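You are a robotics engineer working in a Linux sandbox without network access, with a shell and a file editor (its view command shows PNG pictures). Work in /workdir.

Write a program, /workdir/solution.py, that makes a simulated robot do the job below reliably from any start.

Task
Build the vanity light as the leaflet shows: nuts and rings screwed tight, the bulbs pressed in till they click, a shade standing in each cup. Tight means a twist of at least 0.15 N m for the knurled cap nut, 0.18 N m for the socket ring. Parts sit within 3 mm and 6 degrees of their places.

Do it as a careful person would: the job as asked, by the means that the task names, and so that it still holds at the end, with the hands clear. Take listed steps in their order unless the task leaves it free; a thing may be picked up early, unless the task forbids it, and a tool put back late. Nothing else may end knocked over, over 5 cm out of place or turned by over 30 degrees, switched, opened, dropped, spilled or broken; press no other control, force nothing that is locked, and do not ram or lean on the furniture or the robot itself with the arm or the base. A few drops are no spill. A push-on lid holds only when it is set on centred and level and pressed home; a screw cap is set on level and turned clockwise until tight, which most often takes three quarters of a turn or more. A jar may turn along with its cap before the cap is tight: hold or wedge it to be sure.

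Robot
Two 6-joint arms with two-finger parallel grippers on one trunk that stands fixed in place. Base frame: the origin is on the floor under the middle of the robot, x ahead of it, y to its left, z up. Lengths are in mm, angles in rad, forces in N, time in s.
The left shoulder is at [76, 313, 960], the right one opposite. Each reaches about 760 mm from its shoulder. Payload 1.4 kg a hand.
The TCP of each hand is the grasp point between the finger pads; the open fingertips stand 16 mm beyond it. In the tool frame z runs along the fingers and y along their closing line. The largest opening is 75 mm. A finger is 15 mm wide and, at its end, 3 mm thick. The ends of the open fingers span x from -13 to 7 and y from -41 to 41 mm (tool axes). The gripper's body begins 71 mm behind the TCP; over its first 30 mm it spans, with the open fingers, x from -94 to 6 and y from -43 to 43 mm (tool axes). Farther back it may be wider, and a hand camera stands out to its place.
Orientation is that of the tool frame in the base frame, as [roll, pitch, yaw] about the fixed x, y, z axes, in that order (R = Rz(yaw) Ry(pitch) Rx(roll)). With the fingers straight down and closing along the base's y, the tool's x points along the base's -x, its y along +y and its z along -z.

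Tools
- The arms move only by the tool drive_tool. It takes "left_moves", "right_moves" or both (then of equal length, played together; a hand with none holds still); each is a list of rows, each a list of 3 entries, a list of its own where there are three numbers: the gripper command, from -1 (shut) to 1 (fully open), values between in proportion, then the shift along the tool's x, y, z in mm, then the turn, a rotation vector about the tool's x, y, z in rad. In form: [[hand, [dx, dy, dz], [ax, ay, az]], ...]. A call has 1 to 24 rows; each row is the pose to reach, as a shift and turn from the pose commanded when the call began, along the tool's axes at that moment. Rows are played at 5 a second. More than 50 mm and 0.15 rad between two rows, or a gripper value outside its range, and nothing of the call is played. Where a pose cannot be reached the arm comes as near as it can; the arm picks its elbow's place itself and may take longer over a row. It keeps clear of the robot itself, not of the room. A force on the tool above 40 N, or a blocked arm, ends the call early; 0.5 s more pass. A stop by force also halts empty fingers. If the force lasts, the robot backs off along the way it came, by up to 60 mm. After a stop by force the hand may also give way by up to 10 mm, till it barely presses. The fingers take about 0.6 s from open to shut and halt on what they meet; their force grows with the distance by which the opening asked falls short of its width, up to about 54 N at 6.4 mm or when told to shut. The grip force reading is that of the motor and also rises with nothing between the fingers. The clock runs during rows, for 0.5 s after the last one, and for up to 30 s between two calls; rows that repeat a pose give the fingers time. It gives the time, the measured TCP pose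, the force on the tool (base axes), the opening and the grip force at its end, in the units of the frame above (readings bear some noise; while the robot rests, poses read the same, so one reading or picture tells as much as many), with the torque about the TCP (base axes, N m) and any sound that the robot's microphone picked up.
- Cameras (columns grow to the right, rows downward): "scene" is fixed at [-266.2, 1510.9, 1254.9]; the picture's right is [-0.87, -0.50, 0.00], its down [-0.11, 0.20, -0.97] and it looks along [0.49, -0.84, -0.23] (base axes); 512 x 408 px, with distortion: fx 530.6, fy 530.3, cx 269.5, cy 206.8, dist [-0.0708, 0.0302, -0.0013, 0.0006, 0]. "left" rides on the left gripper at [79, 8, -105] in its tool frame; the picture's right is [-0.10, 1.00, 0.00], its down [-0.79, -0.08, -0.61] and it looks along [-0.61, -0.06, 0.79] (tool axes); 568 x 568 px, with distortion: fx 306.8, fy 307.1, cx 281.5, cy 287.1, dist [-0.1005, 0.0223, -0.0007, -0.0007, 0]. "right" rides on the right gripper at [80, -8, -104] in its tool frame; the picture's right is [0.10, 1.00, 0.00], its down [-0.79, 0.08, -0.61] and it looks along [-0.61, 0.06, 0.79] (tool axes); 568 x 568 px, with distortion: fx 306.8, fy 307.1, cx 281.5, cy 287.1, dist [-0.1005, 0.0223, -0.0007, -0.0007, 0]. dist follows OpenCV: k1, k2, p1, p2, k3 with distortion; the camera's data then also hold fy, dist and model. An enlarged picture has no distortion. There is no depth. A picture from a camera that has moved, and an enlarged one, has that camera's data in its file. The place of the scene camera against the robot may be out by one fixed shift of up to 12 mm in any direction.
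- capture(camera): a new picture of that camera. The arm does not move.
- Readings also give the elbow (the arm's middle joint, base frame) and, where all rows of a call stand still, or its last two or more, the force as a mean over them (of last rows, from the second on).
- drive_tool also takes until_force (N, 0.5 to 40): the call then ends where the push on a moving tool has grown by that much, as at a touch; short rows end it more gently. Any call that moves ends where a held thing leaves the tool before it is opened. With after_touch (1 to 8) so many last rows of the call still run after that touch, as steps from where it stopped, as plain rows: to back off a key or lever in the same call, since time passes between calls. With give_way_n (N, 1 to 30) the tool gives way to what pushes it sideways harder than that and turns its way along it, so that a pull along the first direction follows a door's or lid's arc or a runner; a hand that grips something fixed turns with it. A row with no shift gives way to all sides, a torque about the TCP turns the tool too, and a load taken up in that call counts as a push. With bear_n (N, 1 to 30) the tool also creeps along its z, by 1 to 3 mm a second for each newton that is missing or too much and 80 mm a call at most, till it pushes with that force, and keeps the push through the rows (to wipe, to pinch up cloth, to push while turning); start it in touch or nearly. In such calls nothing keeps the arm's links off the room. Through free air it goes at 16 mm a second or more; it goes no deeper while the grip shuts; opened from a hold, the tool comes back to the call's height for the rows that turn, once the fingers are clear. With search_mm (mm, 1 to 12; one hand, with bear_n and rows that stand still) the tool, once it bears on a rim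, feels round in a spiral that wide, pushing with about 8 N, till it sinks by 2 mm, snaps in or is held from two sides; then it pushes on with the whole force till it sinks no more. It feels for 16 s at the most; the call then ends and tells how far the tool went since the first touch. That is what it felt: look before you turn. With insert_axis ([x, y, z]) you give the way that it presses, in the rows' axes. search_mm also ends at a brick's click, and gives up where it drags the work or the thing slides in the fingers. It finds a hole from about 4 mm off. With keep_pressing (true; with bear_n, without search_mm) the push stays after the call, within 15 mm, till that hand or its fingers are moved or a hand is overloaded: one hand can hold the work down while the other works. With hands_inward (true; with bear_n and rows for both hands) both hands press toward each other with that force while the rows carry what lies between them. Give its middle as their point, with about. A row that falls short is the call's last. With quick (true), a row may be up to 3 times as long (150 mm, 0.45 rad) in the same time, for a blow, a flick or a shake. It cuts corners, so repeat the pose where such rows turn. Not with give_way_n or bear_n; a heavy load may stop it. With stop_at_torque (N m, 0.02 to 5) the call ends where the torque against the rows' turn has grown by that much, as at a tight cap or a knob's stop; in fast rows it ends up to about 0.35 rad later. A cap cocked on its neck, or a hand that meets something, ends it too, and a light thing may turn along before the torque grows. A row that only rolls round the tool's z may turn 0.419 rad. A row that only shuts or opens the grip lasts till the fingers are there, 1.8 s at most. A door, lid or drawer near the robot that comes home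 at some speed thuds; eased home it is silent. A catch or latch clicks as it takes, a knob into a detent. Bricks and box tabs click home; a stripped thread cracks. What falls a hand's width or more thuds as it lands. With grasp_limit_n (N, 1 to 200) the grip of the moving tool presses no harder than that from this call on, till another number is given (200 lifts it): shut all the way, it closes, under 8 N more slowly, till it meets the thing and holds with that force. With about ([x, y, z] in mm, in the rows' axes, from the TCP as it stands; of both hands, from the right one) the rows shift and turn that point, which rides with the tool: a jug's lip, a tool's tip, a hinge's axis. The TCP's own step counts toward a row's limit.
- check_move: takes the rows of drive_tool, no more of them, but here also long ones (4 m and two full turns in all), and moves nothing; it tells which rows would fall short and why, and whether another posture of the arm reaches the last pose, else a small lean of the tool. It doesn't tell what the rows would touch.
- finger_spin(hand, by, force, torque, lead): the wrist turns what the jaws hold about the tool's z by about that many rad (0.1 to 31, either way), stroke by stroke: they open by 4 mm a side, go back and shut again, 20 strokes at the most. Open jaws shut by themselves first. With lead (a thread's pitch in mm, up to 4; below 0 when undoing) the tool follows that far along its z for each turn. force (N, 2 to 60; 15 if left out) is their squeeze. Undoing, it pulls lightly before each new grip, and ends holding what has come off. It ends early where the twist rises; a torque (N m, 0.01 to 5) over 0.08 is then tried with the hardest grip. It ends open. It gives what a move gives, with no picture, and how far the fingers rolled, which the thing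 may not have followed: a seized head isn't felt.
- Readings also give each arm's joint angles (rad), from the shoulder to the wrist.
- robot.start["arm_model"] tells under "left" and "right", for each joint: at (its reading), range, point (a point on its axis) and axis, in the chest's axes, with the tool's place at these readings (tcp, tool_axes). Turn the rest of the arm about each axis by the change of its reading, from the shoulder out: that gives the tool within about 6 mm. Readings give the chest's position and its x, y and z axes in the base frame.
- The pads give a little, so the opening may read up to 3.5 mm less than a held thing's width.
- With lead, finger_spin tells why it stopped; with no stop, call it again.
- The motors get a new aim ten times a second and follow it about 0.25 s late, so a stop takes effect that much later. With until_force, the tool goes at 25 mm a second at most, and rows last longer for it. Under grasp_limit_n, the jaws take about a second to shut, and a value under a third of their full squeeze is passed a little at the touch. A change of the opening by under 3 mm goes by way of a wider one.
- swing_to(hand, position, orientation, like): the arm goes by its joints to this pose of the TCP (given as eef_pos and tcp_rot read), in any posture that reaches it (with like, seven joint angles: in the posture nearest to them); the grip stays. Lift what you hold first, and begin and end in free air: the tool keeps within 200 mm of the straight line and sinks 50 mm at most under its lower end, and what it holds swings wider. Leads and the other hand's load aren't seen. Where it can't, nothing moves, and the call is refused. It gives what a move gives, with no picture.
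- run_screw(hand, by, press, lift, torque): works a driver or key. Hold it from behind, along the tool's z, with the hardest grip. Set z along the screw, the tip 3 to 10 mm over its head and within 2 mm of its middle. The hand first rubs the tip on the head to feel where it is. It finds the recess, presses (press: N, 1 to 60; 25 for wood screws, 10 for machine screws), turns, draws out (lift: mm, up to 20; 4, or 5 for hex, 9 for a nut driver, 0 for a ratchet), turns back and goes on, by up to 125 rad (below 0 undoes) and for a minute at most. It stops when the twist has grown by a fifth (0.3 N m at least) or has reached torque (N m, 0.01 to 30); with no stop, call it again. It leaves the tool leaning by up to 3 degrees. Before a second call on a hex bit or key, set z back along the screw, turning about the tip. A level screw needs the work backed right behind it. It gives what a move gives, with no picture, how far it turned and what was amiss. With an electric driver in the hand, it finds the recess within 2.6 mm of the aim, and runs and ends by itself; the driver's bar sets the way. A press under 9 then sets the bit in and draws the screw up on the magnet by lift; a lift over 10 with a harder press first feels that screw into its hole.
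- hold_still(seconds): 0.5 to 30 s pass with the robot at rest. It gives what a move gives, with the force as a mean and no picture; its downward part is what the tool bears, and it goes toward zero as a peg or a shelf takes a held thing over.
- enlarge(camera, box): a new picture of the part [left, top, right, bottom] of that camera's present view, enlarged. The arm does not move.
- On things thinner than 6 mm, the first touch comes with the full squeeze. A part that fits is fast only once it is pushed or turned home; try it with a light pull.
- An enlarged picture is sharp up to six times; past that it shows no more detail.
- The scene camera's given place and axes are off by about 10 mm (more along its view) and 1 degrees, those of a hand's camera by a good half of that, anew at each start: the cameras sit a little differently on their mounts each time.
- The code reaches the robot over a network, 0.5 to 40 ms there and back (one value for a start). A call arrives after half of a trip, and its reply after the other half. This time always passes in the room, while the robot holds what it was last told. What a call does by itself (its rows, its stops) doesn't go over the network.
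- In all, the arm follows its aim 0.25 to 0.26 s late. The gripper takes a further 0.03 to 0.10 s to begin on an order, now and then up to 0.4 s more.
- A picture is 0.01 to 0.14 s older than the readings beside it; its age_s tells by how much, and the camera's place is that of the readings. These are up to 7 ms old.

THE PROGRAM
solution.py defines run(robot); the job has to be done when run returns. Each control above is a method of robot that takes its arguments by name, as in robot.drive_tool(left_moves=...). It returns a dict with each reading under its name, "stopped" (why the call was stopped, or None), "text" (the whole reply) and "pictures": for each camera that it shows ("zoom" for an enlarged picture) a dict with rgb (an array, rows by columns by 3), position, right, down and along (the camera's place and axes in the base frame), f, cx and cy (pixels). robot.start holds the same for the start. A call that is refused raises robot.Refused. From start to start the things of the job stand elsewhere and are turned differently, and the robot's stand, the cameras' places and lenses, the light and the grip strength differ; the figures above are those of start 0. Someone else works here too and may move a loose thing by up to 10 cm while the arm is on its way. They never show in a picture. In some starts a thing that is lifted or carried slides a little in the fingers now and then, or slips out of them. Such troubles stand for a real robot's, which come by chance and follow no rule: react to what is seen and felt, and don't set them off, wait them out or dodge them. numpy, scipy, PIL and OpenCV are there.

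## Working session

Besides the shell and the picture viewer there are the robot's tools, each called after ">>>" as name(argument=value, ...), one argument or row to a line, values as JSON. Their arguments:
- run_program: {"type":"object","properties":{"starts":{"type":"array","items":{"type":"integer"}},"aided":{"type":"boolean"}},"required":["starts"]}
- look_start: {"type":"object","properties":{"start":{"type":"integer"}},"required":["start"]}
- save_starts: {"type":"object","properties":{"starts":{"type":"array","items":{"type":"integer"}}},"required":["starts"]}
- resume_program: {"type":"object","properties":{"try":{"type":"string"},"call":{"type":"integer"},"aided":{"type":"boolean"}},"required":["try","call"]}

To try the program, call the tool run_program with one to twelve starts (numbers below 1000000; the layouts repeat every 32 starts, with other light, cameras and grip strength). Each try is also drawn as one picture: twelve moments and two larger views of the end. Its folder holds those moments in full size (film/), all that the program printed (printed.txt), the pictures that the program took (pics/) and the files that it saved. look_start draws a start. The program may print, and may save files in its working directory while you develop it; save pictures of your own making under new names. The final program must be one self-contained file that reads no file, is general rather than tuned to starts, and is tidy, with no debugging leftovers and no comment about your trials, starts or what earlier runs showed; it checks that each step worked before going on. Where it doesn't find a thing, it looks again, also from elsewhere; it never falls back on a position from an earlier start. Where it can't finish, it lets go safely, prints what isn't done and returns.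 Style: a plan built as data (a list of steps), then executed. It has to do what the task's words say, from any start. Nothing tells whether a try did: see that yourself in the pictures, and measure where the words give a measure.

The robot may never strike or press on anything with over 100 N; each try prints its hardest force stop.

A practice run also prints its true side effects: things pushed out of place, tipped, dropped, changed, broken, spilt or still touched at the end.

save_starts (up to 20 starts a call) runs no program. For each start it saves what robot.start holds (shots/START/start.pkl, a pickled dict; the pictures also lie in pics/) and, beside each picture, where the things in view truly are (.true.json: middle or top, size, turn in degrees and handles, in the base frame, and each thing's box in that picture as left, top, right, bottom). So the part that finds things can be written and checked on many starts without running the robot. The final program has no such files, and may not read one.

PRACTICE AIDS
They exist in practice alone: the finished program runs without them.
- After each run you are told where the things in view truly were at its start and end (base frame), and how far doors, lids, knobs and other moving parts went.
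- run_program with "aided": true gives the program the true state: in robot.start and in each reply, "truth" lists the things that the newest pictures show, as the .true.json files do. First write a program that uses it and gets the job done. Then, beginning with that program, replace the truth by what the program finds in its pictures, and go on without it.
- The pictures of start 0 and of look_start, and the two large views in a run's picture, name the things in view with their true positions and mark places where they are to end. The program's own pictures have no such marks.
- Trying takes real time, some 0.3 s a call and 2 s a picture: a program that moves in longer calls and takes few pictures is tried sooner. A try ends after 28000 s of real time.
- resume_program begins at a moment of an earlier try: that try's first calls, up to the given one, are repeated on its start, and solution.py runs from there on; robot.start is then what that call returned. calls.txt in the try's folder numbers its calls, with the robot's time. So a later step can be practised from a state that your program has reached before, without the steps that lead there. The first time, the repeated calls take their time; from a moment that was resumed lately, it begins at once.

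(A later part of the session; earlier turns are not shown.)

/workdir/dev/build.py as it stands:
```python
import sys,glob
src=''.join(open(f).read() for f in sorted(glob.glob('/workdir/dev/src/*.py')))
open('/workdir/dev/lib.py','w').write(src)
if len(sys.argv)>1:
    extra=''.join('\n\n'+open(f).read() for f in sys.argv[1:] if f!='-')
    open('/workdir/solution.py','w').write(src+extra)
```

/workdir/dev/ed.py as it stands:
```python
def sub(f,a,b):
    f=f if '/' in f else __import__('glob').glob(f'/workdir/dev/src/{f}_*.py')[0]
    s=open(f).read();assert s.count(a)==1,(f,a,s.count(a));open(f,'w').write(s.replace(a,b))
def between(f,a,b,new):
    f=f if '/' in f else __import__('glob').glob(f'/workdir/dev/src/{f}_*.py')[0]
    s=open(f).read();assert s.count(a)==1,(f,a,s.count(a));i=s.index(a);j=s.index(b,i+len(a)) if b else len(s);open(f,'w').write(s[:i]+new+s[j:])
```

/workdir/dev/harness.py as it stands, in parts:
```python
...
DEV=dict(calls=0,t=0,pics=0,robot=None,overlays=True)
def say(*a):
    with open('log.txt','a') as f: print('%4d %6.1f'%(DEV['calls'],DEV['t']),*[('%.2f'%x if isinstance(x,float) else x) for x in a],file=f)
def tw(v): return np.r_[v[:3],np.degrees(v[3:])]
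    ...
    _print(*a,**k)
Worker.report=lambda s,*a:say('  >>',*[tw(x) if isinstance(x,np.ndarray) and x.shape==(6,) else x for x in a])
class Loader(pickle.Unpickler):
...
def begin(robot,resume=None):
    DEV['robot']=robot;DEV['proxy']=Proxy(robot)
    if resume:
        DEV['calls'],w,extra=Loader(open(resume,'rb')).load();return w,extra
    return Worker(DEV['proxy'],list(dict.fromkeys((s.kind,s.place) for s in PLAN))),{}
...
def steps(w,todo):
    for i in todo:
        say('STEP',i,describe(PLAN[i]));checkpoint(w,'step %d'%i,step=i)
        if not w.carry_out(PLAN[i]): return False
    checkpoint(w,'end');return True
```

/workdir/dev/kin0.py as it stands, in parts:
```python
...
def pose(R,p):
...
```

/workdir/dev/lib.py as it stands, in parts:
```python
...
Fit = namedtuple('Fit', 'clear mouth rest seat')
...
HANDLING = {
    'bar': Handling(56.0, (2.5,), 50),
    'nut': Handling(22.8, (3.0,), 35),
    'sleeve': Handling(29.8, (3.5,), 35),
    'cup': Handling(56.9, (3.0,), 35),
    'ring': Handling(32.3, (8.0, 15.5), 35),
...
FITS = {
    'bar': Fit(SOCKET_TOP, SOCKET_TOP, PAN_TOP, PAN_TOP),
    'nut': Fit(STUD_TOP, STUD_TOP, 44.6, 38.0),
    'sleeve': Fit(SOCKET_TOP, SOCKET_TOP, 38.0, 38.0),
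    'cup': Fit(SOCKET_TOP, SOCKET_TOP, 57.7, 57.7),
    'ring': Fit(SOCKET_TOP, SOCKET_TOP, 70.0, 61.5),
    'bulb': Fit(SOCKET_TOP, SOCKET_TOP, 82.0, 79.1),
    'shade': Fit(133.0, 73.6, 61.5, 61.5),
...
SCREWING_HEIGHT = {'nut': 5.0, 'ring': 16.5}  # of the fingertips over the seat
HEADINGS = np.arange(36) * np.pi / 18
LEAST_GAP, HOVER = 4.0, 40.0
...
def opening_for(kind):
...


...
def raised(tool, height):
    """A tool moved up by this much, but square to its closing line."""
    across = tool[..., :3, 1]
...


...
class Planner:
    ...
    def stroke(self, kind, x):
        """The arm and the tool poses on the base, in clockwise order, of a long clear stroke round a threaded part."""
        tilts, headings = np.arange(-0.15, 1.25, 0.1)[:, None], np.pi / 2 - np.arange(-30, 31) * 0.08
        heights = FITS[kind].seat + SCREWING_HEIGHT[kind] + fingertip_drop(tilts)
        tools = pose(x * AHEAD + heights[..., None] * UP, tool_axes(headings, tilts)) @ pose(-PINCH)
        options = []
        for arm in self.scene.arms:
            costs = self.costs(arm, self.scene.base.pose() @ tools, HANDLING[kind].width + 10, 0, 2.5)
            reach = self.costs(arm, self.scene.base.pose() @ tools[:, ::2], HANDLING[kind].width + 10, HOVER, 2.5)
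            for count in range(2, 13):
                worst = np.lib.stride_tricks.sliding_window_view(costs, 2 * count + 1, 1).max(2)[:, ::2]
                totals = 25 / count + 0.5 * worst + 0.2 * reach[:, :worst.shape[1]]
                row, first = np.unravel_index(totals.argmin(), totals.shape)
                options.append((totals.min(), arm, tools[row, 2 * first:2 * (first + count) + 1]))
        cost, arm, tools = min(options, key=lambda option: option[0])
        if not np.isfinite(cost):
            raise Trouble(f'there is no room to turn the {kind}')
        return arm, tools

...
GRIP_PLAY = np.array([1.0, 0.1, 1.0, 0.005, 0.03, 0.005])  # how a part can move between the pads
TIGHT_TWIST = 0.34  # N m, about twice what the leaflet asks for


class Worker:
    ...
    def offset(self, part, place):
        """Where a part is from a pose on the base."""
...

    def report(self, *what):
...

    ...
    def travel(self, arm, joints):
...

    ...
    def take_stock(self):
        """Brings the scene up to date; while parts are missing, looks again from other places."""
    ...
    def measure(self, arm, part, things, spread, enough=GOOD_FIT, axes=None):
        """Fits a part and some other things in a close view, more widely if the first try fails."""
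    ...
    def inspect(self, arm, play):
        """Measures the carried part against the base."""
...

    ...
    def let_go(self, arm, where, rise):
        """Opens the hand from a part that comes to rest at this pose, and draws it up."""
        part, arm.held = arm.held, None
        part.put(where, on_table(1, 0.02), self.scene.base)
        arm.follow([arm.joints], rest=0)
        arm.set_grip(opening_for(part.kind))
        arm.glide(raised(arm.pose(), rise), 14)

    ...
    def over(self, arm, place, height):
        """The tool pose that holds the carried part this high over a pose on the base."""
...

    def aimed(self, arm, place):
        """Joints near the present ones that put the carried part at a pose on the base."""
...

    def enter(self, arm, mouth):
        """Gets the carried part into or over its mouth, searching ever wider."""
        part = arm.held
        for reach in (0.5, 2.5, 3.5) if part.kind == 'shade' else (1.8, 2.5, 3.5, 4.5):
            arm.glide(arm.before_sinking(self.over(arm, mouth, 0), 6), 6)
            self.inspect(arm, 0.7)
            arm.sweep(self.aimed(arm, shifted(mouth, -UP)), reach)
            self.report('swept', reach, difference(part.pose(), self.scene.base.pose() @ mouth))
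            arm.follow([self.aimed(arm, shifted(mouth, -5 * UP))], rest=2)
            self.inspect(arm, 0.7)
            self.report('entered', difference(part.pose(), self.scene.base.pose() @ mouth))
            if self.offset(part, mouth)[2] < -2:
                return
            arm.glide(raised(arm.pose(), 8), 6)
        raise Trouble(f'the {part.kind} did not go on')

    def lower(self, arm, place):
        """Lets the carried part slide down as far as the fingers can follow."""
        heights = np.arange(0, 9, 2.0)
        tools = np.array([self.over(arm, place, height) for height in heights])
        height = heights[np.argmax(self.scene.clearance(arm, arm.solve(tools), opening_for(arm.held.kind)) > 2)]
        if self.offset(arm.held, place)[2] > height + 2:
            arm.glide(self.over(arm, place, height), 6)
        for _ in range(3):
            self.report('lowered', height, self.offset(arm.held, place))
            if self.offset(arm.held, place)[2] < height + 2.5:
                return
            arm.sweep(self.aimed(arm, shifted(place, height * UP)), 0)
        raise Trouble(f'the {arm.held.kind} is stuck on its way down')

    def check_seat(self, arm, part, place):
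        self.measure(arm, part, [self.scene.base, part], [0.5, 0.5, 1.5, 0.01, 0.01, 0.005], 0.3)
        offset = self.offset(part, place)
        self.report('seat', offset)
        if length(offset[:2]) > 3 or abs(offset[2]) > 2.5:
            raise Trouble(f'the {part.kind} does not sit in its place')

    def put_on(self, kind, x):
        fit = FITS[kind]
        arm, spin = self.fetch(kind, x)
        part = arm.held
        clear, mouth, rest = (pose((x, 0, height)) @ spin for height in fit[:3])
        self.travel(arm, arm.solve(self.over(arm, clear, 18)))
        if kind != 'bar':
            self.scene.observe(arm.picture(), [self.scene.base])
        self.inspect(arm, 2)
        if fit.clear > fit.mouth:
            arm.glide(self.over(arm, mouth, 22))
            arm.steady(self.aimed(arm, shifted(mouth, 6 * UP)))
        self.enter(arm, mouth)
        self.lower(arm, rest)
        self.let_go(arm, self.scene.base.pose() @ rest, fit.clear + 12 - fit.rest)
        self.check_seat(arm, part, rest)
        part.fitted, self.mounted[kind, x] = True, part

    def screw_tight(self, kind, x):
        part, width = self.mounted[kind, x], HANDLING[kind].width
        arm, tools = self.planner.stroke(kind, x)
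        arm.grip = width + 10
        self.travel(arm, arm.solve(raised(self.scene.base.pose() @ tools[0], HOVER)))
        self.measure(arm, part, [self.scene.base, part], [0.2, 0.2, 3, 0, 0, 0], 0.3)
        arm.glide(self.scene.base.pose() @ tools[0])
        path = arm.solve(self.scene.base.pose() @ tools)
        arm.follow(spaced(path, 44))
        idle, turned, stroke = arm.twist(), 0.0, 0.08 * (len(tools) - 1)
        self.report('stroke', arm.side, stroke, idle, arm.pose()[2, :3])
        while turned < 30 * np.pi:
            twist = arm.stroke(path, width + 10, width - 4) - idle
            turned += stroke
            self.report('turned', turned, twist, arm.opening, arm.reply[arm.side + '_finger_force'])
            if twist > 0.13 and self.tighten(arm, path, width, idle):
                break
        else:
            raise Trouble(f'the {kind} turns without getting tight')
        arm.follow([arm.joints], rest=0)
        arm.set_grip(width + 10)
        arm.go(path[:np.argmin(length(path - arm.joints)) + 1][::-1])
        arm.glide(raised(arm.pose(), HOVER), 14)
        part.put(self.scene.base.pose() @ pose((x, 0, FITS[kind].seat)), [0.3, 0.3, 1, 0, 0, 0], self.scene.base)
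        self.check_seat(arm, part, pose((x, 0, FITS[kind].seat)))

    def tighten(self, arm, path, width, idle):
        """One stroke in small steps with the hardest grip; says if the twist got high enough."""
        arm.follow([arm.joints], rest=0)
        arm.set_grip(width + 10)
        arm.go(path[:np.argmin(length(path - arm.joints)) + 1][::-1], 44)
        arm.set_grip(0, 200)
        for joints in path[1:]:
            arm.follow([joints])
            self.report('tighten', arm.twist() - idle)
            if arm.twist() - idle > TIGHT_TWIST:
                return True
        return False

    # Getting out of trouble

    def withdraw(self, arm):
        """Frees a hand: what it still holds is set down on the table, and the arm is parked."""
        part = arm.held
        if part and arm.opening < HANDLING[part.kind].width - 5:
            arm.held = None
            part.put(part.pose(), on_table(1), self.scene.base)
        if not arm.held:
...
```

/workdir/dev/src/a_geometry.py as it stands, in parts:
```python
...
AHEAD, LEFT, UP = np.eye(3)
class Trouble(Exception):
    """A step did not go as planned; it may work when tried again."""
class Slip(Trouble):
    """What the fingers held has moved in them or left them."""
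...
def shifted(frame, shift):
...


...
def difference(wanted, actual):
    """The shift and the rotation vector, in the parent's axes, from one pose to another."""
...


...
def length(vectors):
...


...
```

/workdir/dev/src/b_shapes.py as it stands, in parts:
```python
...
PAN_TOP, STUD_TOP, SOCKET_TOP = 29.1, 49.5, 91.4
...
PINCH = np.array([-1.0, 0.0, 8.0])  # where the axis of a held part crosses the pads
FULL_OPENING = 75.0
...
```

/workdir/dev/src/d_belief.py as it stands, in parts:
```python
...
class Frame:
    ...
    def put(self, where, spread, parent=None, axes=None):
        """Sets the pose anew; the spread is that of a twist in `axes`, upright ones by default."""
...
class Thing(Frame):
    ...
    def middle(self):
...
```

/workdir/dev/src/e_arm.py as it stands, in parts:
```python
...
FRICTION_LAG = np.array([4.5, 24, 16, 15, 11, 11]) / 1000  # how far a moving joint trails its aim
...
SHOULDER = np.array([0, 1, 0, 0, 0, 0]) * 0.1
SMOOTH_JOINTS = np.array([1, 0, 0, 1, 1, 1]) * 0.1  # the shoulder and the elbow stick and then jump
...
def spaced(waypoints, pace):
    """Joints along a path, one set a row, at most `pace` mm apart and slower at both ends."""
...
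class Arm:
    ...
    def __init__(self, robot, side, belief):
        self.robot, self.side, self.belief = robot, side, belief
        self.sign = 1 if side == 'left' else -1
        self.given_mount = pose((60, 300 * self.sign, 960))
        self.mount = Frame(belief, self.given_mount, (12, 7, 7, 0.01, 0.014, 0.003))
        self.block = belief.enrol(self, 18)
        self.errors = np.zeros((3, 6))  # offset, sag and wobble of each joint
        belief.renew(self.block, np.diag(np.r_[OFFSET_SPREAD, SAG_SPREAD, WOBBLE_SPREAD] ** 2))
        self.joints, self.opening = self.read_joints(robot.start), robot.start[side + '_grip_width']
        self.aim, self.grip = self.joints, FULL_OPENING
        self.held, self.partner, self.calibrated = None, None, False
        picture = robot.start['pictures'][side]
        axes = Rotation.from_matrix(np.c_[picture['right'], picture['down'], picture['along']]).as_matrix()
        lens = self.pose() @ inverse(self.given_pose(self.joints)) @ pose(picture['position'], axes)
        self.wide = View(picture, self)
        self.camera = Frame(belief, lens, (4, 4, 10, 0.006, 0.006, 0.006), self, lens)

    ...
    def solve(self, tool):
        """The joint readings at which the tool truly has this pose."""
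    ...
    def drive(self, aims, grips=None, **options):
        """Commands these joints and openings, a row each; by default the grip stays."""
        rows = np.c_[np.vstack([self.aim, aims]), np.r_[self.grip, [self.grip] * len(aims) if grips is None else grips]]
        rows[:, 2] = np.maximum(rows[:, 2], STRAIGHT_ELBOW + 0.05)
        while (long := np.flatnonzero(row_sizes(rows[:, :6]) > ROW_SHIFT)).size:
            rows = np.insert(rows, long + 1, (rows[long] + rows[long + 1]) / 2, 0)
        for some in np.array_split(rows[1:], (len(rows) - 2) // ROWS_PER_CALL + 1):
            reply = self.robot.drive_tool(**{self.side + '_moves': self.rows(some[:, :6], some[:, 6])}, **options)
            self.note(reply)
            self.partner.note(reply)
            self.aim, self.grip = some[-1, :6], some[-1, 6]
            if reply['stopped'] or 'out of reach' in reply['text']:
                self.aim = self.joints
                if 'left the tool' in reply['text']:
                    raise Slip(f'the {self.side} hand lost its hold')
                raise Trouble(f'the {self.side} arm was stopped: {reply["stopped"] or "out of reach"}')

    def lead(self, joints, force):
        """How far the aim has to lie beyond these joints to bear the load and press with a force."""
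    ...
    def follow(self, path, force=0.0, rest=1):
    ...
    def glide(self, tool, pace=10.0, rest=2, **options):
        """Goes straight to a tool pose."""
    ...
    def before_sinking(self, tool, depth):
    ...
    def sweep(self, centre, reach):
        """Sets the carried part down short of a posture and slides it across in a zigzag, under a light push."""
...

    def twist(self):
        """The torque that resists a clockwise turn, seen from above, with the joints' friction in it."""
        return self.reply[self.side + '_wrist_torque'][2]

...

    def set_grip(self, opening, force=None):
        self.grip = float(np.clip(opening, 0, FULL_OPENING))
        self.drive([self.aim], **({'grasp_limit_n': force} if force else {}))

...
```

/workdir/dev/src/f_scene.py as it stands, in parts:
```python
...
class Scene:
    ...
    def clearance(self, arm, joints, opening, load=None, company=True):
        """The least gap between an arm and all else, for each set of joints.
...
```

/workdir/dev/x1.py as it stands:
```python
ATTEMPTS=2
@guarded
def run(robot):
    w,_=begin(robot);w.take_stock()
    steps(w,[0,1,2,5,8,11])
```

```bash
cd /workdir; W=230 dev/lg 21 4 52 62; W=300 dev/lg 21 4 141 144
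```

```text
 52 94.5 see r wide bar0.85
 52 94.5 enter right 
 53 96.3 mv r 4 at [544 -106 858] asked [2 -10 72 -76 14 2] err [-1 5 -19 14 -10 4] [2 -1.8 2 ] lag [6 -43 26 -36 36 7] F [7.9 2.3 -0.4] w 55.50
 54 96.3 see r wide bar0.86
 56 105.0 >> swept 1.80 [1.12 -1.99 -5 -0.47 0.49 -0.23]
 57 106.1 mv r 1 at [541 -104 845] asked [1 1 0 1 9 2] err [3 -1 -1 0 -7 1] [-0 0.4 0.4] lag [2 11 -9 9 32 10] F [-1.7 -0.6 -1.1] w 55.30
 58 106.1 see r wide bar0.76
 58 106.1 >> entered [-0.05 0.43 -4.76 -0.32 0.53 0.11]
 58 106.1 lower right 
 59 109.4 mv r 11 at [543 -104 793] asked [-1 45 148 -205 3 -1] err [-2 -5 -10 10 8 -3] [1.4 0.6 5.5] lag [-2 15 17 -32 17 -8] F [-0.3 -0.1 1.2] w 55.20
 59 109.4 >> lowered 0.00 [-0.76 1.49 5.73]
 60 114.5 >> lowered 0.00 [-0.06 1.44 5.28]
 61 119.6 >> lowered 0.00 [-0.22 1.1 5.31]
 62 124.8 TROUBLE in lower the bar is stuck on its way down
 62 124.8 PRINT put on the bar at +0 mm: the bar is stuck on its way down
 62 124.8 withdraw right
 141 258.0 mv l 3 at [623 182 761] asked [0 13 0 0 0 0] err [0 -3 0 0 1 1] [0.6 0.3 1.8] lag [-0 24 -3 -0 -1 -1] F [-2.5 0.1 2.1] w 39.10
 141 258.0 >> grasp [0.11 -2.15 -1.99 -0.06 0.14 -0.04]
 142 259.5 grip l (0 35) 21.70 31.90
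 143 261.7 TEXT drive_tool stopped in row 6 (left hand): the held thing left the tool; the commanded pose is now the measured one stopped in row 6 (left hand): the held thing left the tool; the commanded pose is now the measured one
 143 261.7 TROUBLE in follow the left hand lost its hold
 143 261.7 PRINT put on the nut at -55 mm: the left hand lost its hold
 143 261.7 withdraw left
 144 262.7 grip l (14.0,) 13.90 0.00
```

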